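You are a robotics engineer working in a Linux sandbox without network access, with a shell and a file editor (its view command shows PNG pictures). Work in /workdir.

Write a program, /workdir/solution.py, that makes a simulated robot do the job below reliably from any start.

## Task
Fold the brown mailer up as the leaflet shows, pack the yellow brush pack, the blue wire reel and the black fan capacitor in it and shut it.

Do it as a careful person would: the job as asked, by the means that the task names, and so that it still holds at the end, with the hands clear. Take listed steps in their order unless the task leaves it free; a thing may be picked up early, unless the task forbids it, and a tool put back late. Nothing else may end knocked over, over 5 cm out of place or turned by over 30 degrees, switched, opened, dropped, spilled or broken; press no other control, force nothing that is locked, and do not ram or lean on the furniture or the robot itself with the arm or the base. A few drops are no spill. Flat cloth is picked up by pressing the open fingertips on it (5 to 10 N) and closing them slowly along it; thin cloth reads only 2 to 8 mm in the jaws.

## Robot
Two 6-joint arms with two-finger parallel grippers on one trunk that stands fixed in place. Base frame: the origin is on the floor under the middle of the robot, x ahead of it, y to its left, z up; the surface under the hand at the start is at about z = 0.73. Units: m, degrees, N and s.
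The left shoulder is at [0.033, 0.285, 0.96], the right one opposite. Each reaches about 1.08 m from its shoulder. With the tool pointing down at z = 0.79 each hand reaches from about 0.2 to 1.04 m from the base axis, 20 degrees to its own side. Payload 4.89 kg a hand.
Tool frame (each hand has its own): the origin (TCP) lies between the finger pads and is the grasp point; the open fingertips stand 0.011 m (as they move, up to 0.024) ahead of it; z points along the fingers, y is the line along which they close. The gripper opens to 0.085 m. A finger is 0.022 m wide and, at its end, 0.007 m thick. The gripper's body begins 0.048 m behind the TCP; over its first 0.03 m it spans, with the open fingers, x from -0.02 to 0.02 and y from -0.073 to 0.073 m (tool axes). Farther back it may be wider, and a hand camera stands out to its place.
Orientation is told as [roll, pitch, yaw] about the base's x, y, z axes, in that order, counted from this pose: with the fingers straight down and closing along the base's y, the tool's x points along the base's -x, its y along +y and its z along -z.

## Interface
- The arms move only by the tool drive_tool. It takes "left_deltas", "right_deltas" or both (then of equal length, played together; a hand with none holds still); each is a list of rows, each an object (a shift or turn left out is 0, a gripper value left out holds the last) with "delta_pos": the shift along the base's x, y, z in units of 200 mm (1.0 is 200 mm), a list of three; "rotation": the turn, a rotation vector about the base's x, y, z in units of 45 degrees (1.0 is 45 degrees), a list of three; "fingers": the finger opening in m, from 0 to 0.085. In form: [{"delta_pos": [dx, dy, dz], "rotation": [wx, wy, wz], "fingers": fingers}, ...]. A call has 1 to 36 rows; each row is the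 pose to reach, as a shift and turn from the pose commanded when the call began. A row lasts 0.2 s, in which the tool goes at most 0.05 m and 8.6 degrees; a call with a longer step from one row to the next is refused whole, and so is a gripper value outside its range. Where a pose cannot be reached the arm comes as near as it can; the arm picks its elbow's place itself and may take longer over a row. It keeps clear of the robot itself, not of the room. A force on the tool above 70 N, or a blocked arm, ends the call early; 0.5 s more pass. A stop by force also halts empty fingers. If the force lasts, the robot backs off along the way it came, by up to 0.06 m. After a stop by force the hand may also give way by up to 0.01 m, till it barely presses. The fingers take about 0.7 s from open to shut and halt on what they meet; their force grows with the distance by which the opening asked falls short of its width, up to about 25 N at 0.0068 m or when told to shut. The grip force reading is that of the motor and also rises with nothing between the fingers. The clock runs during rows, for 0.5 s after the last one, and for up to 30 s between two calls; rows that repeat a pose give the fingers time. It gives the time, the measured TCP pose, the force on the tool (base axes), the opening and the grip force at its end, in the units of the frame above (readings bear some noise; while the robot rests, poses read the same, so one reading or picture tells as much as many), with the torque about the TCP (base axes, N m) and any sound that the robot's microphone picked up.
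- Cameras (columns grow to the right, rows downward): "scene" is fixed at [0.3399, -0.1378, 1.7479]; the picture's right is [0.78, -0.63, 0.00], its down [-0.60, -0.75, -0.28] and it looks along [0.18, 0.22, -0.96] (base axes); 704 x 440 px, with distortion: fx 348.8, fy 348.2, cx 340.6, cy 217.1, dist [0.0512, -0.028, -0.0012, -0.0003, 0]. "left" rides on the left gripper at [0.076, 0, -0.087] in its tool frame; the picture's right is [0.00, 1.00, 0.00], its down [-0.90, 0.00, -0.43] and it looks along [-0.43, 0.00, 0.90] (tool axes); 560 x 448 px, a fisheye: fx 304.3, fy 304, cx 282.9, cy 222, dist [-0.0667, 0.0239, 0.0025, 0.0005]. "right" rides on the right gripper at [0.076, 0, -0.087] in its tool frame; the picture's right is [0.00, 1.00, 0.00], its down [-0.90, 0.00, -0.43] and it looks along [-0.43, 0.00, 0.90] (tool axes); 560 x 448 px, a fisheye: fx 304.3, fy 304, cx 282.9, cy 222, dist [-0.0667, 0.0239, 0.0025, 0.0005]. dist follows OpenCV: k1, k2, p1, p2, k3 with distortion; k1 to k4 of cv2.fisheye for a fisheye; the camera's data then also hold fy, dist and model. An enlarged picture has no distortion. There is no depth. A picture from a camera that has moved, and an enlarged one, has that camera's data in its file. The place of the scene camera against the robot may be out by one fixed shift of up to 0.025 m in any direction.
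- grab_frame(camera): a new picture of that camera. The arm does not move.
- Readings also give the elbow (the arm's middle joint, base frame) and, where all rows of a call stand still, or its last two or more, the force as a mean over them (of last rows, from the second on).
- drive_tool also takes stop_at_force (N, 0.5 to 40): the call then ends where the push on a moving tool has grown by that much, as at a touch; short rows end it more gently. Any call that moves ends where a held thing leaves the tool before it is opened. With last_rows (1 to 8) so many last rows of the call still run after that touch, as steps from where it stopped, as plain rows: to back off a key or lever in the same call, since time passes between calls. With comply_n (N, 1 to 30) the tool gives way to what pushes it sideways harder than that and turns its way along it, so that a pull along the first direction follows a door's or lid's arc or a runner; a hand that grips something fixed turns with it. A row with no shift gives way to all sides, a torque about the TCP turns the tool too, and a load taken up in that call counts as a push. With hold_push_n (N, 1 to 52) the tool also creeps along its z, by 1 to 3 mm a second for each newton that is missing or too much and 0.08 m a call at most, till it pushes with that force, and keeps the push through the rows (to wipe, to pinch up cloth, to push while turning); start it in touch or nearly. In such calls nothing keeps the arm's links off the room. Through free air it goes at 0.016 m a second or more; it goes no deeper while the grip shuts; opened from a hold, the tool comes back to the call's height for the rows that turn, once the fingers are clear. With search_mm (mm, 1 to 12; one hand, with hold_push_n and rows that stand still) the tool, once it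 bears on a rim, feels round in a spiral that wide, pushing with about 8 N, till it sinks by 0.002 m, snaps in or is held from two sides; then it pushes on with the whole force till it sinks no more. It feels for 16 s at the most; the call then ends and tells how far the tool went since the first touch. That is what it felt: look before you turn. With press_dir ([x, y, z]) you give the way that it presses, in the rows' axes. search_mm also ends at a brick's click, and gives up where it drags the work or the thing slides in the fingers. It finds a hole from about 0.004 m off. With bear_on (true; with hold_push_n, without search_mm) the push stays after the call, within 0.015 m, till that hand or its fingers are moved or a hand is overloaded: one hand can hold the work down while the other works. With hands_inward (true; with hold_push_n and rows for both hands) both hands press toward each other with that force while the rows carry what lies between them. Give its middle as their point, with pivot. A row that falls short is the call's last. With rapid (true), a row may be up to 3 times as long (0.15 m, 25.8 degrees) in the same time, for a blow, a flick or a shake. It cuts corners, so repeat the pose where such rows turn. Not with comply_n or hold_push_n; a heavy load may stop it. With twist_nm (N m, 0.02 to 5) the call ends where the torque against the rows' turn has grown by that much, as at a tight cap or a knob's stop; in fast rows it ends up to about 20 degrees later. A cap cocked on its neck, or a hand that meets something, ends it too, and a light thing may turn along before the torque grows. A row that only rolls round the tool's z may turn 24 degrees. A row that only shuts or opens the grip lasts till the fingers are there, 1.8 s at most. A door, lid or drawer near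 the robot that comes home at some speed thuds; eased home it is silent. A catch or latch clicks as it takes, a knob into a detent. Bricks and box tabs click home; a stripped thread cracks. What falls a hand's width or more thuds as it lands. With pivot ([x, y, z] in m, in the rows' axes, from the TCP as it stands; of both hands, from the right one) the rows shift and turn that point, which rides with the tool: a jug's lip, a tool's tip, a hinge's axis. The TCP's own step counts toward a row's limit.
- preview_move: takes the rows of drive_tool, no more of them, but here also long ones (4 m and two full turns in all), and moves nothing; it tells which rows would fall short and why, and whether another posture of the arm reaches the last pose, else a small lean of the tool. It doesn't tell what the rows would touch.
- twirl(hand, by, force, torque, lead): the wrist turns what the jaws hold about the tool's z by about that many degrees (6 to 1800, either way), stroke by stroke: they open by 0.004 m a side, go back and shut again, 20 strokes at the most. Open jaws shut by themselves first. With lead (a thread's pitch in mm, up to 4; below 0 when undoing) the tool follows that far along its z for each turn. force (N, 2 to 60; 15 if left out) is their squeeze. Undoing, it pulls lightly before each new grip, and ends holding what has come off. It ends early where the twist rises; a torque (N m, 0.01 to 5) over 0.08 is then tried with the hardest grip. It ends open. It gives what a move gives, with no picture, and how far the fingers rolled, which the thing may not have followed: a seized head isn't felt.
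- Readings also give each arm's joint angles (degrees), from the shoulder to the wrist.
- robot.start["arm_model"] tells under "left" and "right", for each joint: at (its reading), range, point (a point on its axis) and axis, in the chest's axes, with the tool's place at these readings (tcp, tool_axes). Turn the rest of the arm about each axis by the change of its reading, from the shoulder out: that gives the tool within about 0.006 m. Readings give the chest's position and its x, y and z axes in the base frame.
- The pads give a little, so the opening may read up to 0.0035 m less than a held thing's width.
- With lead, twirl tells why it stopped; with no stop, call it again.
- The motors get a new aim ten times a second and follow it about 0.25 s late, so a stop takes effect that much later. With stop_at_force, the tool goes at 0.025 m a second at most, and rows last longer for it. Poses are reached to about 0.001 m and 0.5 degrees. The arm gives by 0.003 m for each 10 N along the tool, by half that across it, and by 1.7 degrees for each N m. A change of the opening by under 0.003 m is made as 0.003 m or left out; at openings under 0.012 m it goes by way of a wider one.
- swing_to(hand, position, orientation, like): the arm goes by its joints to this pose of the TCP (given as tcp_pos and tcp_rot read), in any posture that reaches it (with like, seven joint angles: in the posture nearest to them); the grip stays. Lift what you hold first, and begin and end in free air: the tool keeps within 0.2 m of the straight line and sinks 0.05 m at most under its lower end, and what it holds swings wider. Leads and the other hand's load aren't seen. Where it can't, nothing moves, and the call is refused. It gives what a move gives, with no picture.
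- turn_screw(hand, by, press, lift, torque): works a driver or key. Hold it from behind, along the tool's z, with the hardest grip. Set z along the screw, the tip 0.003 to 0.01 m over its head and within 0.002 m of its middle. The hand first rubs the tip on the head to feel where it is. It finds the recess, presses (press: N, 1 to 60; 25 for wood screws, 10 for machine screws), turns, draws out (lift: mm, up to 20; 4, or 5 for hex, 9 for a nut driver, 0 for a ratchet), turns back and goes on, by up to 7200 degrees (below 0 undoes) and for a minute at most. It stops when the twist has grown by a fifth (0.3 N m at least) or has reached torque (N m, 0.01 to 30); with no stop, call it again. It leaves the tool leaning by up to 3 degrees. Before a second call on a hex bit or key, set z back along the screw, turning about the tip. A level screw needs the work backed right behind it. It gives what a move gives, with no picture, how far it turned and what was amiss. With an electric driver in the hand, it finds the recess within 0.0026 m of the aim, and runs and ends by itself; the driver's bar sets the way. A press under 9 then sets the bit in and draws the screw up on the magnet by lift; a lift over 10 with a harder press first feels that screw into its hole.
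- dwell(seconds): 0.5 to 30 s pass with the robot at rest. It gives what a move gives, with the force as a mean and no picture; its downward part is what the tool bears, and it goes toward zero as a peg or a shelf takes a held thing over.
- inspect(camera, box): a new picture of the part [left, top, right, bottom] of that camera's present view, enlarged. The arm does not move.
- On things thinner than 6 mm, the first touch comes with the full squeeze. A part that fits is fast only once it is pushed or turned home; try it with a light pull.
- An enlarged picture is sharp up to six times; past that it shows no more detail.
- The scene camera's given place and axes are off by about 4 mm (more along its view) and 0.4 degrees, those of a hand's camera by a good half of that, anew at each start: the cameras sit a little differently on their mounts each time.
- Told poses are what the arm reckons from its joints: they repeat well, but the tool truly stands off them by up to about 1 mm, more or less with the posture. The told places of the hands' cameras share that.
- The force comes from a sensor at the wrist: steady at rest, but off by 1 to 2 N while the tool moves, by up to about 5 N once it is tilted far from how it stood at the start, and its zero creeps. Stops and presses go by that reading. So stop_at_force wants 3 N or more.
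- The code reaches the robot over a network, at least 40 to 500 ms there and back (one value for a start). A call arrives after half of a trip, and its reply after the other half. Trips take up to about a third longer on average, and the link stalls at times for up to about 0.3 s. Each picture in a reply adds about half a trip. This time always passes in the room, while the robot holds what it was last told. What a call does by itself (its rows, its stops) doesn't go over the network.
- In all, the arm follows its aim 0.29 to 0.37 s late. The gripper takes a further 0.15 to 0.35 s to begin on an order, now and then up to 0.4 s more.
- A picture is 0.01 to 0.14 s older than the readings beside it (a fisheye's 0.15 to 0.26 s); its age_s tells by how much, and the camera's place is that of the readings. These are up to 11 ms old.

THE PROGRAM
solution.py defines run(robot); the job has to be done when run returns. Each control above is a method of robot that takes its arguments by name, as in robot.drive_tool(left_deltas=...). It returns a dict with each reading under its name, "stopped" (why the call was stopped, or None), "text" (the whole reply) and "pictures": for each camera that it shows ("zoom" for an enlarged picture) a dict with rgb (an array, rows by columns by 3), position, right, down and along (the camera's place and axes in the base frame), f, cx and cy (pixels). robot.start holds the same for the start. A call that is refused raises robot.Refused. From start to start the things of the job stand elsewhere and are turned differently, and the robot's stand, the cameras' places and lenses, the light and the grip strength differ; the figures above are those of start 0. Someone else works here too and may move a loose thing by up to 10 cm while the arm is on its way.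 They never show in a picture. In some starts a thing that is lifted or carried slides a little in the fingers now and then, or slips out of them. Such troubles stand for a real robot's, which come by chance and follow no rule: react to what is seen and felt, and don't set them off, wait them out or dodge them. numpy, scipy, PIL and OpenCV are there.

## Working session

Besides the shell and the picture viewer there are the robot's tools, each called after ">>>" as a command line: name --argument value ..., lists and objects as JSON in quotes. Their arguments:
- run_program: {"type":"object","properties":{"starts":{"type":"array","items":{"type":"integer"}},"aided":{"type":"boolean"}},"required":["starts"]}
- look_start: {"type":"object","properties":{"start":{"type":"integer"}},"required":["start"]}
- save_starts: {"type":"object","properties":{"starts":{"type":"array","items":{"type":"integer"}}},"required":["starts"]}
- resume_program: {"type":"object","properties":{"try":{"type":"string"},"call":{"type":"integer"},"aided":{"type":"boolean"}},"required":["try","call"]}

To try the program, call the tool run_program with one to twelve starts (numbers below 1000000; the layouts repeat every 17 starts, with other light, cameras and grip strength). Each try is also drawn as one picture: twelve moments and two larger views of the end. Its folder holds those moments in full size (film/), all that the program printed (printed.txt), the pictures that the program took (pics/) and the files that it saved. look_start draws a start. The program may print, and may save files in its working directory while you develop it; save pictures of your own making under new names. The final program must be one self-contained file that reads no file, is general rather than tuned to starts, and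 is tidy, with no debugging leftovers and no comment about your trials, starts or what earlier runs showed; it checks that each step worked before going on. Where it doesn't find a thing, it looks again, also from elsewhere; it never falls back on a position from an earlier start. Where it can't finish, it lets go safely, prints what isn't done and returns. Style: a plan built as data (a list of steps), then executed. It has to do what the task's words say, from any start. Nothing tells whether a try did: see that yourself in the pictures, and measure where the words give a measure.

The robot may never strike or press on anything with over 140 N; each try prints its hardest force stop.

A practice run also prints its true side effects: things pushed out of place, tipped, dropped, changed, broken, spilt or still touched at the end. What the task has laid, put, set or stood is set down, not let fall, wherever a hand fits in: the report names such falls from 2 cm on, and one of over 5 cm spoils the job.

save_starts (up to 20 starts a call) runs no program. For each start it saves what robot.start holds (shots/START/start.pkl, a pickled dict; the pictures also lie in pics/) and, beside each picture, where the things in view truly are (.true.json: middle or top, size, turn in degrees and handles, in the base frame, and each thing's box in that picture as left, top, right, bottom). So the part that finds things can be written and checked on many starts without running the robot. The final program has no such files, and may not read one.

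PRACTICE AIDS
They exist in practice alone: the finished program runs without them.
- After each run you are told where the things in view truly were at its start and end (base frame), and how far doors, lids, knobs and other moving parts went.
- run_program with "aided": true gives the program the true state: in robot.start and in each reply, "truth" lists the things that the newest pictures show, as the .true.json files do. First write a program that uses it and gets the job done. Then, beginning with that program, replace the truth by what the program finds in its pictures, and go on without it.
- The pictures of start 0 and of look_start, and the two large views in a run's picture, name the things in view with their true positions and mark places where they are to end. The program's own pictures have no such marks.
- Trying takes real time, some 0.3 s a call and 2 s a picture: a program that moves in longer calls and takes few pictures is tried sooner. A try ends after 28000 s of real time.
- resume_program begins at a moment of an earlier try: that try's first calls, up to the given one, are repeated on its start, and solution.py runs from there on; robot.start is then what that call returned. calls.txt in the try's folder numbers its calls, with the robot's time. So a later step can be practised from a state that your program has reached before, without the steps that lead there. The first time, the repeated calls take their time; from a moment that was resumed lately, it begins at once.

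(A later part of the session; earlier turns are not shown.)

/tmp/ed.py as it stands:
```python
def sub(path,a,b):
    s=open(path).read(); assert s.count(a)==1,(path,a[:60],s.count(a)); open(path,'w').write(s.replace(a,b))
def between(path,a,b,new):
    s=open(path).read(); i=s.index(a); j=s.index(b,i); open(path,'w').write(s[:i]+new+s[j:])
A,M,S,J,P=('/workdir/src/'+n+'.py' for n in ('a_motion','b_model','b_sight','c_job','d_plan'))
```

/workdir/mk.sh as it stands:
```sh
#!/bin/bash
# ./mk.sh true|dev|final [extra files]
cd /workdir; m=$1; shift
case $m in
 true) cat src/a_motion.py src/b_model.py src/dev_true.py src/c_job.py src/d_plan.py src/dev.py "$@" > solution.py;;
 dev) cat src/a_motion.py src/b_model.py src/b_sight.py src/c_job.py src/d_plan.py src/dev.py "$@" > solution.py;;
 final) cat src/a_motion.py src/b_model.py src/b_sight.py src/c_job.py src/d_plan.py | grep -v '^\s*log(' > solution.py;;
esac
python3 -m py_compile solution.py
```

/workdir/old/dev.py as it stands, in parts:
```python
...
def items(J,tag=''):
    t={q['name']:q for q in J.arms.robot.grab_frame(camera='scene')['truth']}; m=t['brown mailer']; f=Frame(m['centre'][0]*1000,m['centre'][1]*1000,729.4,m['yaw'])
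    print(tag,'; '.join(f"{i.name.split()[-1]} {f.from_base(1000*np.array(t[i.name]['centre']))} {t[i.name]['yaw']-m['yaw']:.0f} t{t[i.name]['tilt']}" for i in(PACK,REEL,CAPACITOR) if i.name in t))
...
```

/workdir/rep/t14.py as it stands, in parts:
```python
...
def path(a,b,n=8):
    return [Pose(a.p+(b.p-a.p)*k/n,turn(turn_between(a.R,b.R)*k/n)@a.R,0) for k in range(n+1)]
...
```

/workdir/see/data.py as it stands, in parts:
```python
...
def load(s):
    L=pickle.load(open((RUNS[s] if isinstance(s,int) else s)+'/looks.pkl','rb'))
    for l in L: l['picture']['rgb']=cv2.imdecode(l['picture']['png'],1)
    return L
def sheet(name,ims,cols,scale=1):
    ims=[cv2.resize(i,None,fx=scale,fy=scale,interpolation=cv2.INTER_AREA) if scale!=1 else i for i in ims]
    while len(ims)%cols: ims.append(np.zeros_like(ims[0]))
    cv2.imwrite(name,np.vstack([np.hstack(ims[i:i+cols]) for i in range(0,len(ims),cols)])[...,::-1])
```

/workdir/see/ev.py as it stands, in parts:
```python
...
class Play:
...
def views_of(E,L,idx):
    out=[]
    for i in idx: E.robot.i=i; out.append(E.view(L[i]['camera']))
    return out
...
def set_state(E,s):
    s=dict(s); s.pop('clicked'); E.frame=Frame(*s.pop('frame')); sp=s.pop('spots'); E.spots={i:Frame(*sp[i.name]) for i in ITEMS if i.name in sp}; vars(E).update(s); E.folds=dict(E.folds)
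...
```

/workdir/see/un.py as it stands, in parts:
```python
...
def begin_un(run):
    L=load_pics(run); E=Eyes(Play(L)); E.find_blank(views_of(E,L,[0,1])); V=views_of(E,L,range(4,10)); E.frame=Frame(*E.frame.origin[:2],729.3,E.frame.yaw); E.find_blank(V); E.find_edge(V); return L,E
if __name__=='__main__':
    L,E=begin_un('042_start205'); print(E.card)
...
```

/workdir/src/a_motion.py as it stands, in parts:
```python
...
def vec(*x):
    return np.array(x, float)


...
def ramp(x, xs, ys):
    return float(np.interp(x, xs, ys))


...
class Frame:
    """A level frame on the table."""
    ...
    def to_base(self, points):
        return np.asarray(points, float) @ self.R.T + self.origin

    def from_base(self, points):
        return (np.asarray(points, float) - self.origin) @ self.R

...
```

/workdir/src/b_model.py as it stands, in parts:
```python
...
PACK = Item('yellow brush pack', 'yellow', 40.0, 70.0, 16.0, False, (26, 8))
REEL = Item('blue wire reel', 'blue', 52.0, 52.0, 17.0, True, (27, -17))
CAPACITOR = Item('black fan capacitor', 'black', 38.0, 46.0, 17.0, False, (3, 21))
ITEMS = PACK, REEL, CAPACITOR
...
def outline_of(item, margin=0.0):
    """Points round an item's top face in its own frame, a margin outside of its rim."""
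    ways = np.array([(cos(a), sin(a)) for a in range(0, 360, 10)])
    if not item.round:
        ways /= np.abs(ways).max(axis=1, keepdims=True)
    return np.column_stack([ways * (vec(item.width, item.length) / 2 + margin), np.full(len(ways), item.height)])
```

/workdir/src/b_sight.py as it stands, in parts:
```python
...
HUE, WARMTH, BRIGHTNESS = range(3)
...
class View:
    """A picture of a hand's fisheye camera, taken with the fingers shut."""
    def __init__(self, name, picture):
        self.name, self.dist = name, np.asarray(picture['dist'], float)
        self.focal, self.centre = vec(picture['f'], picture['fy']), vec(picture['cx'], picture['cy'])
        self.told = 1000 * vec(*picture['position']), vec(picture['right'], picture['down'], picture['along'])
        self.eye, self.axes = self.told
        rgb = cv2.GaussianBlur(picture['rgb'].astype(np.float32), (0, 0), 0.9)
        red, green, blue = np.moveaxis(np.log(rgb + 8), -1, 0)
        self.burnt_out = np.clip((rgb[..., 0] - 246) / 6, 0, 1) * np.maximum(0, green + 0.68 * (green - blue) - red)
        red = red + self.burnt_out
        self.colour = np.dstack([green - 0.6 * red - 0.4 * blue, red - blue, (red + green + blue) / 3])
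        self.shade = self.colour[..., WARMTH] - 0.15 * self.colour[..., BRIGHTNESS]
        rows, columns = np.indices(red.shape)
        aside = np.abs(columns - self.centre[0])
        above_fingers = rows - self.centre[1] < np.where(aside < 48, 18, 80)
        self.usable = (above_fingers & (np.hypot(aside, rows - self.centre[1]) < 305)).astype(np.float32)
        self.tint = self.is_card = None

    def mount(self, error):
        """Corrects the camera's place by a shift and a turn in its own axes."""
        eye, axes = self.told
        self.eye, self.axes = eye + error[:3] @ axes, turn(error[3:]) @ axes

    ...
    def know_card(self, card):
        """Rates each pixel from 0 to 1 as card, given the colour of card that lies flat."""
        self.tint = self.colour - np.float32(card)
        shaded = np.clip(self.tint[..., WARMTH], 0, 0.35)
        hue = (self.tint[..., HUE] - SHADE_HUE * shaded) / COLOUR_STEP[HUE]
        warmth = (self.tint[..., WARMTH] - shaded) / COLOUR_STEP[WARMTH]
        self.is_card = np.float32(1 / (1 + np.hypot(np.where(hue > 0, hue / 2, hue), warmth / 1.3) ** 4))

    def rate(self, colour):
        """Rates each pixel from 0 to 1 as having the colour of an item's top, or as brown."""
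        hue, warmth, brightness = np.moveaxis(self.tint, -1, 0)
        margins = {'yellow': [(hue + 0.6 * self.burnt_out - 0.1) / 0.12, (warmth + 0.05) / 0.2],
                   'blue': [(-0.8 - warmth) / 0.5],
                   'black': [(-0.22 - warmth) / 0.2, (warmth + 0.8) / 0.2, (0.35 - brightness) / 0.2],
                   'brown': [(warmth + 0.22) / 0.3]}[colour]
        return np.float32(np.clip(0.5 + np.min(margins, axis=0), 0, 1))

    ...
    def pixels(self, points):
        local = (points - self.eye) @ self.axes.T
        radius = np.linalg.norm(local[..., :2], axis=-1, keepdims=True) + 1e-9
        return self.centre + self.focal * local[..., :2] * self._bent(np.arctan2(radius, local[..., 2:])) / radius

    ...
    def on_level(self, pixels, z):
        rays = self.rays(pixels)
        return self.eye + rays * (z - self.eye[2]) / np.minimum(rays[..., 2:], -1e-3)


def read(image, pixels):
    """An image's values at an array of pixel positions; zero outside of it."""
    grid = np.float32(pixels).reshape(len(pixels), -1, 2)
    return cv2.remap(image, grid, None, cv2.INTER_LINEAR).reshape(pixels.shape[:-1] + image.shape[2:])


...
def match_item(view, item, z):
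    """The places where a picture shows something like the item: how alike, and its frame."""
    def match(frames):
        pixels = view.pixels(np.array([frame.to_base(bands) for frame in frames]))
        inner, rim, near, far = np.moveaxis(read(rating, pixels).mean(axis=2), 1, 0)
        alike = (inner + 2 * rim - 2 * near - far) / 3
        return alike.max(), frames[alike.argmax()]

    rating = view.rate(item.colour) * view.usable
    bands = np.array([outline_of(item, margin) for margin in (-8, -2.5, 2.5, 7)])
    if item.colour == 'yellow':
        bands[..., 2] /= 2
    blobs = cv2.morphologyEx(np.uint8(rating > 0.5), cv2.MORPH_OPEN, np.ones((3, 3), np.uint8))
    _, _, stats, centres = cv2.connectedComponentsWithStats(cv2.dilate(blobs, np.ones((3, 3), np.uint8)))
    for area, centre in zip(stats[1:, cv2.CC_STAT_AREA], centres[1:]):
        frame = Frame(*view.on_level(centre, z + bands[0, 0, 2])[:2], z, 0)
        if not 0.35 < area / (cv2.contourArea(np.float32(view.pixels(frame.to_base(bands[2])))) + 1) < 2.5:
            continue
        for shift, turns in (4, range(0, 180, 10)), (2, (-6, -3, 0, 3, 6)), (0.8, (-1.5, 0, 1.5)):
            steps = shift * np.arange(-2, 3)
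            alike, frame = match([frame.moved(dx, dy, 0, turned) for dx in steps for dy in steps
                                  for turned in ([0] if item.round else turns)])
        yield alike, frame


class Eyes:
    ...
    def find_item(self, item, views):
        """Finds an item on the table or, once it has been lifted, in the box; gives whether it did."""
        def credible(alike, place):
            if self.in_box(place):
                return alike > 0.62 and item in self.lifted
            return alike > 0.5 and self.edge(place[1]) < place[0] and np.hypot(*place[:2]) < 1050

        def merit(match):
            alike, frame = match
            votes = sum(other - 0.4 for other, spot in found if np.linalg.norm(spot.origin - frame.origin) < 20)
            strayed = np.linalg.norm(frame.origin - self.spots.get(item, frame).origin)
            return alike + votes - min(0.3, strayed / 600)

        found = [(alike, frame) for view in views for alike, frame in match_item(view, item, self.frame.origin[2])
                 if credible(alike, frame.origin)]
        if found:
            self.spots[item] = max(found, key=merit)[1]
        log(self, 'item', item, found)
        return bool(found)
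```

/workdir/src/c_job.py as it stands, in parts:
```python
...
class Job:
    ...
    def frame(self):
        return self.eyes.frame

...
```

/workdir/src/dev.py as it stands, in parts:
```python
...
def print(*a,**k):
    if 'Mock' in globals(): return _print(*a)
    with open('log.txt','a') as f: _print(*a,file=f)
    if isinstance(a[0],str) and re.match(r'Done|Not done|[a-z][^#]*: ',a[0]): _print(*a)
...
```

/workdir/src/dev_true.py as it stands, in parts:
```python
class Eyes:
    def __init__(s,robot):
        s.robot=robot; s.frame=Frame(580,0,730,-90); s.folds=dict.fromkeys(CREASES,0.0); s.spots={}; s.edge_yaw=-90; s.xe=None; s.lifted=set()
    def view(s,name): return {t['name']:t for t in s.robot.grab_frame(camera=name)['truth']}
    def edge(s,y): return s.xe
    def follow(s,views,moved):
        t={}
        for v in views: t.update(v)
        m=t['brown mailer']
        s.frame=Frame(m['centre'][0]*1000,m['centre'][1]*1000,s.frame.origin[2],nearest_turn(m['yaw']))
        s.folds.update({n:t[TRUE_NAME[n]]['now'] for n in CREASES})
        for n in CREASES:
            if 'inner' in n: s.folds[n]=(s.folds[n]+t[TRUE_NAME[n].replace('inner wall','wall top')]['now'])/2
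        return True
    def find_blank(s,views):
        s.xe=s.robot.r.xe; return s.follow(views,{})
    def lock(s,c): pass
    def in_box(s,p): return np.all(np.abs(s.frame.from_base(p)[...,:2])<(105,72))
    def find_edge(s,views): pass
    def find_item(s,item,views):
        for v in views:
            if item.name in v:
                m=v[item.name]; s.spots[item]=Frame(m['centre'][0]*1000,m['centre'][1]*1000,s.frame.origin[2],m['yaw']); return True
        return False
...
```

View /tmp/c.png

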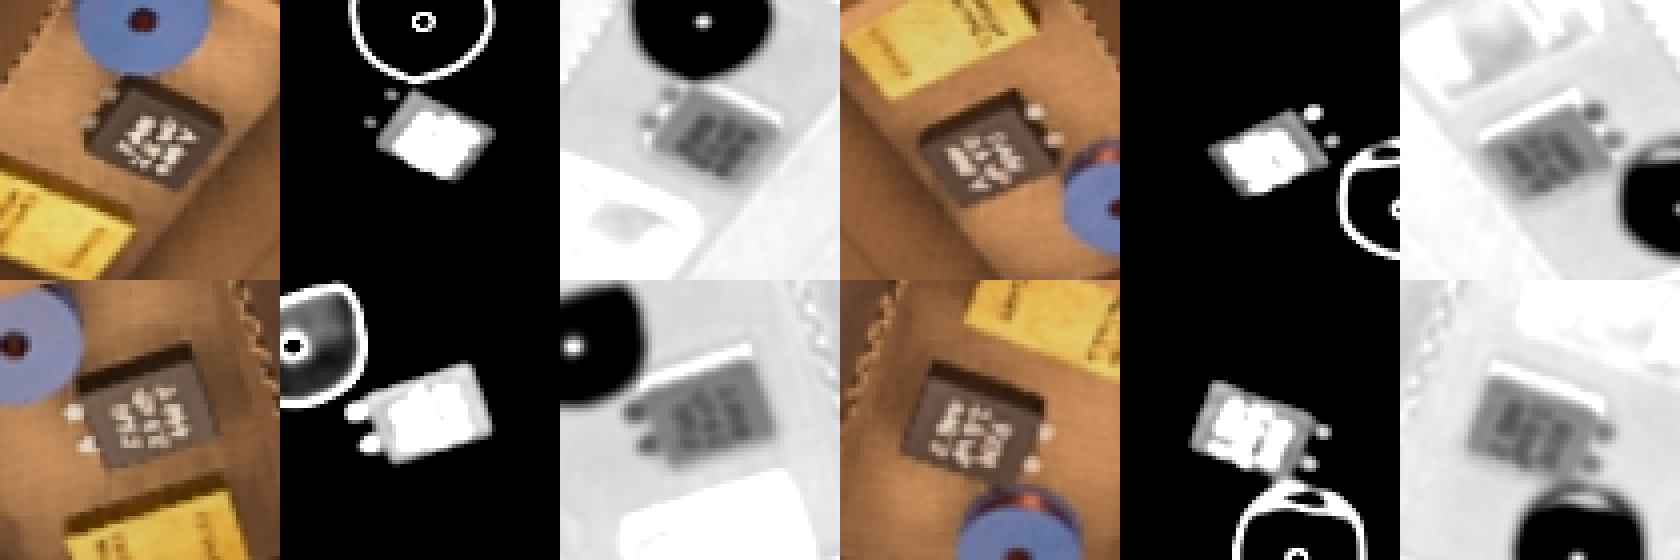

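```bash
cd /workdir/see && cat > k1.py <<'EOF'
# dataset of views (tint) with the true capacitor place
from un import *
from multiprocessing import Pool
def one(p):
    out=[]
    try: L=load(p)
    except Exception as e: return out
    S=[i for i,l in enumerate(L) if 'state' in l and l['state'].get('edge_x')]
    if len(S)<8: return out
    E=Eyes(Play(L)); cap=None
    use=set(range(4,10))|{i for i,l in enumerate(L) if i>len(L)-24 and i<len(L)-8}
    for i in sorted(use):
        st=[j for j in S if j>=i]; 
        if not st: continue
        s=dict(L[st[0]]['state']); 
        for k in('lifted','lifted_names'): s.pop(k,None)
        set_state(E,s)
        t={x['name']:x for x in L[i]['truth'] or []}
        c=t.get(CAPACITOR.name); 
        l={k:v for k,v in L[i]['picture'].items() if k!='rgb'}
        out.append(dict(run=os.path.basename(p),i=i,camera=L[i]['camera'],picture=l,card=E.card[L[i]['camera']],mount=E.mounts[L[i]['camera']],frame=(*E.frame.origin,E.frame.yaw),edge=E.edge_x,true=None if c is None else (*(1000*np.array(c['centre'])),c['yaw']),others={k:1000*np.array(v['centre']) for k,v in t.items() if k in (PACK.name,REEL.name)}))
    return out
if __name__=='__main__':
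    P=[p for p in sorted(glob.glob('/workdir/runs/0[34]*_start*')) if os.path.exists(p+'/looks.pkl')]
    last={p.split('start')[1]:p for p in P}
    D=sum(Pool(2).map(one,sorted(last.values())),[])
    for p in sorted(glob.glob('/workdir/runs/042_*')):
        L,E=begin_un(os.path.basename(p)); txt=None
        pickle.dump(None,open('/tmp/x','wb'))
        if p.endswith('205'):
            for l in L:
                if l['n']<20 or 280<l['n']<350:
                    pic=dict(l['picture']); pic['png']=cv2.imencode('.png',pic.pop('rgb'))[1]
                    D.append(dict(run='042_start205',i=l['n'],camera=l['camera'],picture=pic,card=E.card[l['camera']],mount=E.mounts[l['camera']],frame=(624,1,729.3,-90),edge=E.edge_x,true=(748,376,738,116) if l['n']<295 else (645,4,741,0),others={}))
    pickle.dump(D,open('/tmp/capdata.pkl','wb')); print(len(D),len({d['run'] for d in D}))
EOF
time python3 k1.py; cat > k2.py <<'EOF'
from un import *
D=pickle.load(open('/tmp/capdata.pkl','rb'))
def view_of(d):
    p=dict(d['picture']); p['rgb']=cv2.imdecode(p['png'],1); v=View(d['camera'],p); v.mount(d['mount']); v.know_card(d['card']); return v
if __name__=='__main__':
    R={}
    for d in D:
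        if d['true'] is None: continue
        v=view_of(d); f=Frame(*d['true'][:2],d['true'][2]-8.5,d['true'][3]); rim=v.pixels(f.to_base(outline_of(CAPACITOR,-5)*[1,.8,1])); far=v.pixels(f.to_base(outline_of(CAPACITOR,14)))
        if read(v.usable,far).min()<.9: continue
        inb=np.abs(Frame(*d['frame']).from_base(f.origin)[:2]).max()<80
        R.setdefault(d['run'],{}).setdefault(inb,[]).append([*np.median(read(v.tint,rim),axis=0)[1:],*np.median(read(v.tint,far),axis=0)[1:],np.quantile(read(v.tint,far)[:,1],.15),d['card'][1]])
    for r,x in R.items():
        print(r[4:].replace('start',''),' | '.join(('box ' if k else 'tab ')+' '.join('%5.2f'%q for q in np.median(a,axis=0)) for k,a in sorted(x.items())))
EOF
python3 k2.py | sort -k3 -n | awk 'NR%3==1 || /^205/'
```

```text
673 31
117 tab -0.38 -0.43 -0.05 -0.50 -0.09  0.70
116 tab -0.36 -0.60 -0.07 -0.50 -0.10  0.68 | box -0.34 -0.59  0.05 -0.45 -0.04  0.69
106 tab -0.35 -0.43 -0.09 -0.48 -0.13  0.73 | box -0.35 -0.53  0.02 -0.45 -0.01  0.73
111 tab -0.34 -0.54 -0.06 -0.45 -0.11  0.73 | box -0.34 -0.61  0.04 -0.46 -0.01  0.72
139 tab -0.34 -0.55 -0.07 -0.46 -0.12  0.76 | box -0.32 -0.62  0.03 -0.40 -0.03  0.72
137 tab -0.32 -0.42 -0.01 -0.44 -0.04  0.62 | box -0.29 -0.48  0.08 -0.47  0.04  0.66
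132 tab -0.31 -0.57 -0.07 -0.52 -0.11  0.67 | box -0.33 -0.54  0.04 -0.35  0.00  0.67
104 tab -0.29 -0.44 -0.08 -0.47 -0.10  0.74
205 tab -0.28 -0.50  0.01 -0.44 -0.02  0.65 | box -0.28 -0.45  0.11 -0.45 -0.09  0.65
110 tab -0.25 -0.43 -0.02 -0.44 -0.07  0.70
103 tab -0.19 -0.52 -0.05 -0.54 -0.07  0.67
real	0m56.424s
user	0m55.814s
sys	0m5.153s
```

```bash
cd /workdir/see && python3 k2.py | sort -k3 -n | awk '{print}' | cut -c1-90
```

```text
117 tab -0.38 -0.43 -0.05 -0.50 -0.09  0.70
133 tab -0.38 -0.63 -0.08 -0.54 -0.11  0.68 | box -0.34 -0.61  0.04 -0.42 -0.01  0.69
114 tab -0.36 -0.50 -0.04 -0.47 -0.11  0.61 | box -0.34 -0.59  0.04 -0.50 -0.06  0.64
116 tab -0.36 -0.60 -0.07 -0.50 -0.10  0.68 | box -0.34 -0.59  0.05 -0.45 -0.04  0.69
136 tab -0.36 -0.45 -0.05 -0.45 -0.09  0.72 | box -0.32 -0.58  0.06 -0.34 -0.03  0.70
105 tab -0.35 -0.45 -0.07 -0.46 -0.10  0.66
106 tab -0.35 -0.43 -0.09 -0.48 -0.13  0.73 | box -0.35 -0.53  0.02 -0.45 -0.01  0.73
119 tab -0.35 -0.47 -0.06 -0.43 -0.10  0.66 | box -0.31 -0.63  0.05 -0.41 -0.01  0.62
121 tab -0.35 -0.55 -0.06 -0.42 -0.09  0.66 | box -0.32 -0.59  0.06 -0.49  0.02  0.66
111 tab -0.34 -0.54 -0.06 -0.45 -0.11  0.73 | box -0.34 -0.61  0.04 -0.46 -0.01  0.72
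113 tab -0.34 -0.48 -0.02 -0.48 -0.08  0.66 | box -0.33 -0.59  0.04 -0.48 -0.02  0.66
122 tab -0.34 -0.54 -0.06 -0.50 -0.09  0.72 | box -0.32 -0.63  0.06 -0.51 -0.03  0.73
139 tab -0.34 -0.55 -0.07 -0.46 -0.12  0.76 | box -0.32 -0.62  0.03 -0.40 -0.03  0.72
102 tab -0.33 -0.52 -0.02 -0.47 -0.08  0.65
115 tab -0.32 -0.50 -0.08 -0.52 -0.12  0.69 | box -0.33 -0.54  0.04 -0.45 -0.02  0.71
137 tab -0.32 -0.42 -0.01 -0.44 -0.04  0.62 | box -0.29 -0.48  0.08 -0.47  0.04  0.66
138 tab -0.32 -0.44 -0.09 -0.47 -0.11  0.73 | box -0.32 -0.62  0.03 -0.36 -0.06  0.72
125 tab -0.31 -0.60 -0.09 -0.50 -0.13  0.55 | box -0.33 -0.67  0.03 -0.56 -0.01  0.55
132 tab -0.31 -0.57 -0.07 -0.52 -0.11  0.67 | box -0.33 -0.54  0.04 -0.35  0.00  0.67
140 tab -0.31 -0.46 -0.05 -0.49 -0.07  0.65 | box -0.31 -0.54  0.05 -0.28 -0.06  0.65
135 tab -0.30 -0.39 -0.04 -0.47 -0.08  0.76 | box -0.34 -0.66  0.03 -0.50 -0.06  0.66
104 tab -0.29 -0.44 -0.08 -0.47 -0.10  0.74
112 tab -0.29 -0.43  0.01 -0.49 -0.04  0.67 | box -0.29 -0.63  0.07 -0.63  0.02  0.68
118 tab -0.29 -0.41 -0.02 -0.49 -0.07  0.62 | box -0.33 -0.53  0.04 -0.51 -0.09  0.64
205 tab -0.28 -0.50  0.01 -0.44 -0.02  0.65 | box -0.28 -0.45  0.11 -0.45 -0.09  0.65
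108 tab -0.27 -0.53 -0.07 -0.47 -0.10  0.70
134 tab -0.26 -0.41 -0.01 -0.47 -0.07  0.65 | box -0.32 -0.59  0.04 -0.44 -0.04  0.67
110 tab -0.25 -0.43 -0.02 -0.44 -0.07  0.70
107 tab -0.23 -0.47 -0.04 -0.47 -0.05  0.69
124 tab -0.21 -0.46 -0.05 -0.45 -0.07  0.62 | box -0.32 -0.62  0.09 -0.47  0.05  0.64
103 tab -0.19 -0.52 -0.05 -0.54 -0.07  0.67
```

```bash
cd /workdir/see && cat > k3.py <<'EOF'
from k2 import *
from multiprocessing import Pool
def halo(v): return 1-cv2.dilate(np.float32(v.tint[...,1]<-0.75),np.ones((5,5)))
def mk(th,sl,h=True,local=False):
    def rate(v):
        w,b=v.tint[...,1],v.tint[...,2]
        if local:
            small=np.uint8(np.clip(cv2.resize(w,None,fx=.25,fy=.25,interpolation=cv2.INTER_AREA)*250+128,0,255))
            bg=(cv2.resize(cv2.medianBlur(small,33),w.shape[::-1]).astype(np.float32)-128)/250; w=w-np.clip(bg,-.12,.08)
        r=np.clip(.5+np.min([(th-w)/sl,(w+.8)/.2,(.35-b)/.2],axis=0),0,1)
        return np.float32(r*(halo(v) if h else 1))
    return rate
VAR={'cur':mk(-.22,.2,False),'halo':mk(-.22,.2),'18/15':mk(-.18,.15),'16/12':mk(-.16,.12),'18/10':mk(-.18,.1),'loc15/14':mk(-.15,.14,True,True),'loc13/10':mk(-.13,.10,True,True)}
def one(d):
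    v=view_of(d); F=Frame(*d['frame']); out={}
    vis=False
    if d['true'] is not None:
        f=Frame(*d['true'][:2],d['true'][2]-8.5,d['true'][3]); far=v.pixels(f.to_base(outline_of(CAPACITOR,10))); vis=read(v.usable,far).min()>.9
        inb=np.abs(F.from_base(f.origin)[:2]).max()<80
    for k,rate in VAR.items():
        r=rate(v); v.rate=lambda c:r
        M=[(a,f) for a,f in match_item(v,CAPACITOR,729.3) if f.origin[0]>d['edge'] and np.hypot(*f.origin[:2])<1050]
        T=[(a,f) for a,f in M if d['true'] is not None and np.linalg.norm(f.origin[:2]-d['true'][:2])<20]
        Fa=[(a,*f.origin[:2].round(),np.all(np.abs(F.from_base(f.origin)[:2])<(105,72))) for a,f in M if not any(f is g for _,g in T)]
        out[k]=(max([a for a,f in T],default=0) if vis else None,inb if vis else None,max(Fa,default=(0,0,0,0)) if d['true'] is not None else (0,0,0,0), (np.linalg.norm(max(T,key=lambda t:t[0])[1].origin[:2]-d['true'][:2]) if T else np.nan))
    return d['run'],d['i'],out
if __name__=='__main__':
    R=Pool(2).map(one,D,8); pickle.dump(R,open('/tmp/k3.pkl','wb'))
    for k in VAR:
        s=k.ljust(9)
        for inb in False,True:
            t=np.array([o[k][0] for _,_,o in R if o[k][0] is not None and o[k][1]==inb]); s+=f" {'box' if inb else 'tab'} n{len(t)} "+' '.join('%.2f'%x for x in np.quantile(t,[.03,.1,.25,.5]))
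        for inb in False,True:
            f=sorted(((o[k][2][0],r[-3:],i) for r,i,o in R if o[k][2][3]==inb),reverse=True); s+=f" | F{'box' if inb else 'tab'} "+' '.join('%.2f'%x[0] for x in f[:4])
        print(s,'err %.1f'%np.nanmedian([o[k][3] for _,_,o in R]))
EOF
time python3 k3.py
```

```text
cur       tab n233 0.00 0.58 0.61 0.65 box n74 0.31 0.45 0.52 0.66 | Ftab 0.62 0.62 0.59 0.58 | Fbox 0.48 0.48 0.47 0.44 err 5.0
halo      tab n233 0.00 0.58 0.61 0.65 box n74 0.46 0.50 0.55 0.69 | Ftab 0.62 0.62 0.59 0.58 | Fbox  err 5.0
18/15     tab n233 0.00 0.61 0.67 0.72 box n74 0.58 0.60 0.71 0.81 | Ftab 0.71 0.70 0.68 0.68 | Fbox  err 4.9
16/12     tab n233 0.00 0.61 0.66 0.73 box n74 0.64 0.68 0.77 0.84 | Ftab 0.73 0.72 0.72 0.71 | Fbox 0.28 err 4.9
18/10     tab n233 0.00 0.64 0.71 0.76 box n74 0.61 0.63 0.73 0.84 | Ftab 0.76 0.76 0.75 0.74 | Fbox  err 4.9
loc15/14  tab n233 0.00 0.60 0.65 0.71 box n74 0.66 0.70 0.74 0.79 | Ftab 0.70 0.69 0.69 0.68 | Fbox  err 5.0
loc13/10  tab n233 0.00 0.58 0.63 0.72 box n74 0.65 0.68 0.71 0.76 | Ftab 0.76 0.76 0.75 0.74 | Fbox  err 5.5
real	6m48.263s
user	13m1.823s
sys	0m8.144s
```

```bash
cd /workdir/see && cat > k4.py <<'EOF'
from k2 import *
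R=pickle.load(open('/tmp/k3.pkl','rb')); k='18/10'
f=sorted(((o[k][2],n) for n,(r,i,o) in enumerate(R) if not o[k][2][3]),reverse=True)
for x,n in f[:60:3]: print('%.2f'%x[0],x[1:3].__repr__().replace('np.float64',''),D[n]['run'],D[n]['i'],np.round(D[n]['true'][:2]),R[n][2]['cur'][2][0].__round__(2))
z=[n for n,(r,i,o) in enumerate(R) if o[k][0] is not None and o[k][0]<.5]
print([(D[n]['run'][-3:],D[n]['i'],round(R[n][2][k][0],2)) for n in z])
ims=[]
for x,n in f[:60:5]:
    v=view_of(D[n]); c=v.pixels(vec(*x[1:3],746)).astype(int); im=np.pad(cv2.imdecode(D[n]['picture']['png'],1),((40,40),(40,40),(0,0)))[c[1]:c[1]+80,c[0]:c[0]+80]; ims.append(cv2.resize(im,None,fx=2,fy=2))
for n in z[:12]:
    v=view_of(D[n]); c=v.pixels(vec(*D[n]['true'][:2],746)).astype(int); im=np.pad(cv2.imdecode(D[n]['picture']['png'],1),((40,40),(40,40),(0,0)))[c[1]:c[1]+80,c[0]:c[0]+80]; ims.append(cv2.resize(im,None,fx=2,fy=2))
sheet('/tmp/c.png',ims,12)
EOF
python3 k4.py
```

```text
0.76 ((714.0), (680.0)) 032_start105 4 [615. 382.] 0.57
0.74 ((815.0), (633.0)) 041_start132 4 [700. 340.] 0.56
0.72 ((811.0), (632.0)) 041_start135 4 [666. 281.] 0.62
0.70 ((713.0), (680.0)) 041_start139 4 [615. 382.] 0.58
0.69 ((665.0), (782.0)) 041_start138 4 [567. 447.] 0.53
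0.68 ((662.0), (782.0)) 032_start104 4 [567. 447.] 0.52
0.66 ((635.0), (439.0)) 035_start108 17 [645. 458.] 0.57
0.63 ((661.0), (731.0)) 035_start106 4 [590. 395.] 0.47
0.58 ((639.0), (436.0)) 035_start108 23 [645. 458.] 0.5
0.55 ((891.0), (-138.0)) 041_start136 38 [584. 329.] 0.49
0.54 ((890.0), (-125.0)) 035_start106 40 [590. 395.] 0.47
0.53 ((1014.0), (216.0)) 039_start122 46 [615. 382.] 0.52
0.51 ((555.0), (427.0)) 032_start104 25 [567. 447.] 0.44
0.50 ((940.0), (-32.0)) 039_start122 40 [615. 382.] 0.47
0.47 ((918.0), (-198.0)) 037_start117 37 [506. 389.] 0.4
0.47 ((607.0), (-296.0)) 039_start134 44 [505. 389.] 0.43
0.47 ((611.0), (-295.0)) 039_start134 47 [505. 389.] 0.47
0.47 ((663.0), (-267.0)) 041_start136 8 [584. 329.] 0.51
0.46 ((582.0), (432.0)) 039_start121 34 [567. 447.] 0.41
0.46 ((636.0), (-306.0)) 037_start110 8 [563. 289.] 0.47
[('102', 37, np.float32(0.42)), ('102', 39, np.float32(0.5)), ('103', 33, 0), ('103', 39, 0), ('103', 45, 0), ('110', 35, 0), ('110', 37, 0), ('112', 37, 0), ('113', 31, np.float32(0.28)), ('119', 33, 0), ('135', 35, 0), ('205', 318, 0), ('205', 326, 0)]
```

View /tmp/c.png

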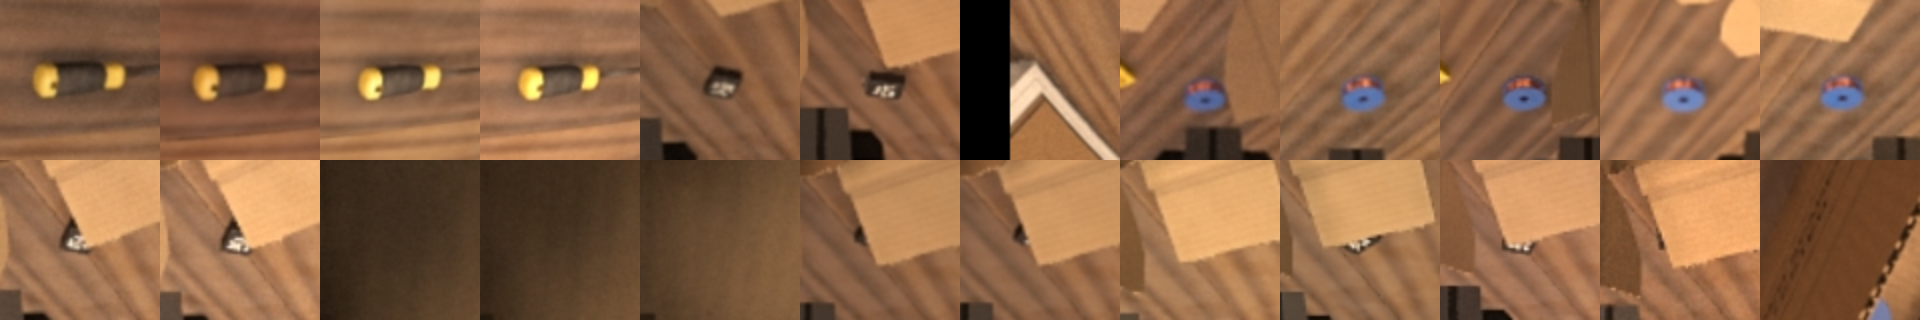

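```bash
cd /workdir/see && cat > k5.py <<'EOF'
from k3 import *
def halo2(v,th): return 1-cv2.dilate(np.float32(v.tint[...,1]<th),np.ones((5,5)))
def one(d):
    v=view_of(d); F=Frame(*d['frame']); out=[]
    if d['true'] is None: return out
    r=mk(-.17,.12,False)(v)*halo2(v,-.7); v.rate=lambda c:r
    for a,f in match_item(v,CAPACITOR,729.3):
        if a>.4 and f.origin[0]>d['edge'] and np.hypot(*f.origin[:2])<1050:
            P=np.vstack([outline_of(CAPACITOR,m) for m in (-15,-12,-9)]); b=read(v.colour,v.pixels(f.to_base(P)))[:,2]; rim=read(v.colour,v.pixels(f.to_base(outline_of(CAPACITOR,-3))))[:,2]
            out.append((np.linalg.norm(f.origin[:2]-d['true'][:2])<30,a,b.std(),np.quantile(b,.85)-np.quantile(rim,.3),np.quantile(b,.85)-v.colour[...,2].mean()*0-d['card'][2],np.all(np.abs(F.from_base(f.origin)[:2])<(105,72)),np.linalg.norm(f.origin-v.eye),*f.origin[:2],int(d['run'][-3:]),d['i']))
    return out
if __name__=='__main__':
    R=np.array(sum(Pool(2).map(one,D,8),[]),float); np.save('/tmp/k5.npy',R); np.set_printoptions(precision=2)
    for t in 1,0:
        X=R[R[:,0]==t]; print(t,len(X)); print(np.quantile(X[:,1:5],[0,.02,.1,.5,.9,.98,1],axis=0).T)
    X=R[(R[:,0]==0)&(R[:,1]>.5)]; print(X[np.argsort(-X[:,3])][:12,1:])
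    X=R[(R[:,0]==1)]; print(X[np.argsort(X[:,3])][:8,1:])
EOF
time python3 k5.py
```

```text
1 447
[[ 0.4   0.48  0.58  0.73  0.88  0.95  0.98]
 [ 0.12  0.14  0.17  0.22  0.35  2.05  2.49]
 [ 0.12  0.5   0.67  0.91  1.06  5.06  5.26]
 [-0.86 -0.22 -0.11  0.01  0.11  0.17  0.25]]
0 103
[[ 0.4   0.4   0.41  0.45  0.69  0.72  0.74]
 [ 0.05  0.06  0.06  0.1   0.16  0.21  0.22]
 [ 0.1   0.14  0.17  0.27  0.42  0.55  0.68]
 [-0.79 -0.74 -0.69 -0.28  0.36  0.39  0.43]]
[[   0.53    0.09    0.68    0.33    0.    486.66  889.39 -124.59  106.     40.  ]
 [   0.51    0.07    0.63    0.36    0.    491.07  889.67 -123.11  106.     38.  ]
 [   0.54    0.09    0.53    0.36    0.    495.93  885.71 -134.25  119.     38.  ]
 [   0.51    0.1     0.44    0.29    0.    543.66  939.99  -15.02  139.     38.  ]
 [   0.54    0.09    0.44    0.33    0.    495.69  890.86 -137.84  136.     38.  ]
 [   0.69    0.1     0.39   -0.79    0.    633.78  811.87  632.54  135.      4.  ]
 [   0.66    0.08    0.38   -0.57    0.    681.29  713.31  630.86  114.     38.  ]
 [   0.7     0.07    0.36   -0.69    0.    651.19  716.65  678.34  102.      4.  ]
 [   0.66    0.07    0.35   -0.68    0.    691.16  813.28  629.56  107.      4.  ]
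 [   0.65    0.07    0.34   -0.61    0.    695.51  662.43  781.76  104.      4.  ]
 [   0.69    0.08    0.34   -0.6     0.    690.28  810.86  628.83  124.      4.  ]
 [   0.69    0.07    0.33   -0.69    0.    654.9   714.88  679.59  136.      4.  ]]
[[  0.43   0.18   0.12  -0.23   0.   522.75 583.77 428.98 121.     8.  ]
 [  0.44   0.22   0.18  -0.35   0.   558.13 578.56 429.54 104.    18.  ]
 [  0.49   0.29   0.34  -0.86   0.   785.1  555.24 422.34 104.    27.  ]
 [  0.47   0.24   0.41  -0.04   0.   557.4  581.33 432.2  121.    34.  ]
 [  0.56   0.33   0.48   0.01   0.   560.58 571.35 438.97 104.    26.  ]
 [  0.76   0.19   0.48  -0.05   0.   425.57 612.88 376.46 105.     6.  ]
 [  0.55   0.33   0.49  -0.08   0.   560.28 570.96 438.76 104.    28.  ]
 [  0.49   0.24   0.5   -0.02   0.   523.29 578.73 431.97 104.     8.  ]]
real	1m10.352s
user	2m6.024s
sys	0m8.774s
```

```bash
cd /workdir && cat > /tmp/e3.py <<'EOF'
import sys; sys.path.insert(0,'/tmp')
from ed import *
sub(S,"""        hue, warmth, brightness = np.moveaxis(self.tint, -1, 0)
        margins =""","""        hue, warmth, brightness = np.moveaxis(self.tint, -1, 0)
        coldest_near = cv2.erode(np.ascontiguousarray(warmth), np.ones((5, 5)))
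        margins =""")
sub(S,"'black': [(-0.22 - warmth) / 0.2, (warmth + 0.8) / 0.2, (0.35 - brightness) / 0.2],",
      "'black': [(-0.17 - warmth) / 0.12, (coldest_near + 0.72) / 0.08, (0.35 - brightness) / 0.2],")
sub(S,"""class Eyes:
""",'''def lettering(view, item, frame):
    """Halves the likeness of a black thing that lacks the capacitor's white print."""
    middle = np.vstack([outline_of(item, margin) for margin in (-15, -12, -9)])
    spread = read(view.colour, view.pixels(frame.to_base(middle)))[:, BRIGHTNESS].std()
    return ramp(spread, [0.09, 0.14], [0.5, 1.0]) if item.colour == 'black' else 1.0


class Eyes:
''')
sub(S,"""        found = [(alike, frame) for view in views for alike, frame in match_item(view, item, self.frame.origin[2])
                 if credible(alike, frame.origin)]
""","""        found = [(alike if self.in_box(frame.origin) else alike * lettering(view, item, frame), frame)
                 for view in views for alike, frame in match_item(view, item, self.frame.origin[2])]
        found = [(alike, frame) for alike, frame in found if credible(alike, frame.origin)]
""")
EOF
python3 /tmp/e3.py && cd see && cat > k6.py <<'EOF'
from k2 import *
from multiprocessing import Pool
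def one(d):
    v=view_of(d); F=Frame(*d['frame']); out=[]
    for n,it in enumerate(ITEMS):
        t=d['true'] if it==CAPACITOR else d['others'].get(it.name)
        if t is None: continue
        inb=lambda p:np.all(np.abs(F.from_base(p)[:2])<(105,72)) and d['i']>30
        for a,f in match_item(v,it,729.3):
            if f.origin[0]>d['edge'] and np.hypot(*f.origin[:2])<1050:
                if not inb(f.origin): a*=lettering(v,it,f)
                out.append((n,np.linalg.norm(f.origin[:2]-t[:2])<35,inb(f.origin),a,*f.origin[:2],int(d['run'][-3:]),d['i']))
    return out
if __name__=='__main__':
    R=np.array(sum(Pool(2).map(one,D,8),[]),float); np.set_printoptions(precision=2)
    for n,it in enumerate(ITEMS):
        for b in 0,1:
            X=R[(R[:,0]==n)&(R[:,2]==b)]; T=X[X[:,1]==1]; Fa=X[X[:,1]==0]; Fa=Fa[np.argsort(-Fa[:,3])][:4]
            print(it.colour,'box' if b else 'tab',len(T),np.quantile(T[:,3],[.02,.1,.25,.5]),'false',[(round(float(x[3]),2),*map(int,x[4:])) for x in Fa])
    print(R[(R[:,0]==2)&(R[:,1]==1)&(R[:,6]==205),3])
EOF
time python3 k6.py
```

```text
yellow tab 253 [0.34 0.49 0.51 0.54] false [(0.48, 821, 611, 135, 9), (0.46, 723, 659, 119, 9), (0.46, 719, 606, 110, 9), (0.46, 819, 607, 118, 9)]
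yellow box 143 [0.53 0.54 0.56 0.59] false []
blue tab 372 [0.25 0.51 0.65 0.82] false []
blue box 99 [0.54 0.61 0.69 0.82] false []
black tab 394 [0.35 0.52 0.64 0.7 ] false [(0.47, 556, -158, 104, 30), (0.45, 668, -313, 112, 8), (0.45, 803, -290, 113, 8), (0.44, 811, 632, 135, 4)]
black box 74 [0.63 0.67 0.76 0.84] false []
[0.77 0.33 0.63 0.82 0.62 0.37 0.51 0.85 0.65 0.98 0.74 0.65 0.72 0.65 0.88 0.71 0.72 0.64 0.76 0.81 0.78 0.73 0.8  0.66 0.81 0.61 0.74 0.65 0.88 0.7  0.73 0.64 0.76 0.63 0.88 0.73]
real	1m21.351s
user	2m21.654s
sys	0m7.890s
```

```bash
cd /workdir && grep -h '~yellow' runs/041_start13[2358]/log.txt | cut -c1-150; diff <(sed -n '/def rate/,/def _bent/p' src/b_sight.py) <(sed -n '/def rate/,/def _bent/p' old/v5/b_sight.py); ls runs/042_start204/pics | wc -l;  ls runs/042_start20[46789]/printed.txt | xargs cat
```

```text
      ~yellow err [ 3.  -0.2] 0 0.65@627,-344 0.75@628,-351 0.53@622,-350 0.59@626,-345
      ~yellow err [0.5 6.9] -1 0.56@625,-344
      ~yellow err [2.4 0.3] 0 0.82@627,-351
      ~yellow err [7.9 7.7] 0 0.80@625,-45
      ~yellow err [-3.7  2.9] 4 0.53@659,-240 0.68@661,-249 0.69@655,-246 0.54@657,-243
      ~yellow err [-3.2  6.4] 0 0.54@656,-243
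      ~yellow err [-0.6  2.7] 0 0.81@658,-246
      ~yellow err [5.8 8.4] 1 0.70@625,-4
      ~yellow err [1.4 0.1] -3 0.58@678,-328 0.69@681,-337 0.58@678,-329
      ~yellow err [-2.9  8.8] 0 0.54@677,-328
      ~yellow err [0.4 3.3] -2 0.80@680,-334
      ~yellow err [5.3 7.3] 1 0.81@625,-53
      ~yellow err [2.3 0.1] -2 0.51@495,-235 0.72@498,-244 0.51@495,-239
      ~yellow err [-0.7  5.5] -2 0.52@495,-239
      ~yellow err [-1.6  0.6] 0 0.83@494,-243
      ~yellow err [5.1 7.2] -0 0.78@513,17
4d3
<         coldest_near = cv2.erode(np.ascontiguousarray(warmth), np.ones((5, 5)))
7c6
<                    'black': [(-0.17 - warmth) / 0.12, (coldest_near + 0.72) / 0.08, (0.35 - brightness) / 0.2],
---
>                    'black': [(-0.22 - warmth) / 0.2, (warmth + 0.8) / 0.2, (0.35 - brightness) / 0.2],
116
Done.
Done.
Done.
Done.
Done.
```

```bash
cd /workdir && cat > /tmp/e4.py <<'EOF'
import sys; sys.path.insert(0,'/tmp')
from ed import *
sub(S,"np.moveaxis(read(rating, pixels).mean(axis=2), 1, 0)","read(rating, pixels).min(axis=1).mean(axis=2).T")
sub(S,"""    bands = np.array([outline_of(item, margin) for margin in (-8, -2.5, 2.5, 7)])
    if item.colour == 'yellow':
        bands[..., 2] /= 2
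""","""    levels = (0, 1) if item.colour == 'yellow' else (1,)        # only the pack's sides have its top's colour
    bands = np.array([[outline_of(item, margin) * (1, 1, level) for margin in (-8, -2.5, 2.5, 7)] for level in levels])
""")
sub(S,"view.on_level(centre, z + bands[0, 0, 2])","view.on_level(centre, z + bands[..., 2].mean())")
sub(S,"frame.to_base(bands[2])","frame.to_base(bands[-1, 2])")
EOF
python3 /tmp/e4.py && cd see && python3 - <<'EOF'
s=open('k6.py').read()
s=s.replace("int(d['run'][-3:]),d['i']))","int(d['run'][-3:]),d['i'],np.linalg.norm(f.origin[:2]-t[:2])))").replace("x[4:])","x[4:8])").replace("[.02,.1,.25,.5]),","[.02,.1,.25,.5]),'err',np.quantile(T[T[:,3]>.5,8],[.5,.9]),")
open('k6.py','w').write(s)
EOF
time python3 k6.py | head -6
```

```text
yellow tab 256 [0.2  0.36 0.71 0.82] err [2.46 3.95] false [(0.2, 807, 601, 135, 9), (0.2, 730, 593, 114, 9), (0.2, 519, -214, 121, 33), (0.19, 519, -214, 121, 35)]
yellow box 143 [0.56 0.71 0.74 0.79] err [5.09 6.94] false []
blue tab 372 [0.25 0.51 0.65 0.82] err [3.04 4.98] false []
blue box 99 [0.54 0.61 0.69 0.82] err [1.49 2.63] false []
black tab 394 [0.35 0.52 0.64 0.7 ] err [ 5.78 12.24] false [(0.47, 556, -158, 104, 30), (0.45, 668, -313, 112, 8), (0.45, 803, -290, 113, 8), (0.44, 811, 632, 135, 4)]
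black box 74 [0.63 0.67 0.76 0.84] err [2.49 4.  ] false []
real	1m25.315s
user	2m35.205s
sys	0m9.678s
```

```bash
cd /workdir/see && cat > k7.py <<'EOF'
from un import *
from multiprocessing import Pool
def one(p):
    L=load(p); E=Eyes(Play(L)); S=[i for i,l in enumerate(L) if 'state' in l and l['state'].get('edge_x')]; out=[]
    for i,l in enumerate(L):
        if 'items' not in l or i<12: continue
        s=dict(L[[j for j in S if j<=i][-1]]['state']); [s.pop(k,None) for k in ('lifted','lifted_names')]; set_state(E,s)
        for n,it in enumerate(ITEMS):
            t={x['name']:x for x in l['truth'] or []}.get(it.name)
            if t and it.name in l['items'] and np.linalg.norm(np.subtract(t['centre'],l['picture']['position']))<.27:
                E.found=[]
                if E.find_item(it,views_of(E,L,[i])):
                    f=E.spots[it]; out.append((n,max(a for a,_ in E.found),*f.from_base(1000*np.array(t['centre']))[:2],0 if it.round else (f.yaw-t['yaw']+90)%180-90))
                else: out.append((n,0,0,0,0))
    return out
if __name__=='__main__':
    P=[p for p in sorted(glob.glob('/workdir/runs/0[34]*_start*')) if os.path.exists(p+'/looks.pkl') and p.split('/')[-1]>'035']
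    R=np.array(sum(Pool(2).map(one,P),[])); np.set_printoptions(precision=2)
    for n in range(3):
        X=R[R[:,0]==n]; print(ITEMS[n].colour,len(X),'score',np.quantile(X[:,1],[0,.1,.5]),'max|u,v,yaw|',np.abs(X[:,2:]).max(axis=0),'median',np.median(np.abs(X[:,2:]),axis=0))
EOF
time python3 k7.py
```

```text
multiprocessing.pool.RemoteTraceback: 
"""
Traceback (most recent call last):
  File "/workdir/see/k7.py", line 4, in one
    L=load(p); E=Eyes(Play(L)); S=[i for i,l in enumerate(L) if 'state' in l and l['state'].get('edge_x')]; out=[]
  File "/workdir/see/data.py", line 4, in load
    L=pickle.load(open((RUNS[s] if isinstance(s,int) else s)+'/looks.pkl','rb'))
EOFError: Ran out of input
"""

The above exception was the direct cause of the following exception:

Traceback (most recent call last):
  File "/workdir/see/k7.py", line 18, in <module>
    R=np.array(sum(Pool(2).map(one,P),[])); np.set_printoptions(precision=2)
                   ~~~~~~~~~~~^^^^^^^
EOFError: Ran out of input

real	0m10.660s
user	0m13.734s
sys	0m1.489s
```

```bash
cd /workdir/see && sed -i "s/and p.split('\/')\[-1\]>'035'\]/and p.split('\/')[-1]>'035' and os.path.getsize(p+'\/looks.pkl')>1e5 and '040_' not in p]/" k7.py && time python3 k7.py
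```

```text
yellow 29 score [0.95 0.99 1.  ] max|u,v,yaw| [3.57 3.22 2.5 ] median [1.63 1.05 1.  ]
blue 24 score [0.88 0.89 0.91] max|u,v,yaw| [4.08 4.41 0.  ] median [0.9  1.38 0.  ]
black 29 score [0.83 0.85 0.92] max|u,v,yaw| [2.63 6.09 3.5 ] median [1.06 2.92 0.5 ]
real	0m9.330s
user	0m15.316s
sys	0m1.901s
```

```bash
cd /workdir && ./mk.sh final && awk 'length>120' solution.py; cp solution.py old/final2.py && mkdir -p old/v6 && cp src/*.py old/v6/ && md5sum solution.py
```

```text
93688daff02a060c08e967215b069da5  solution.py
```

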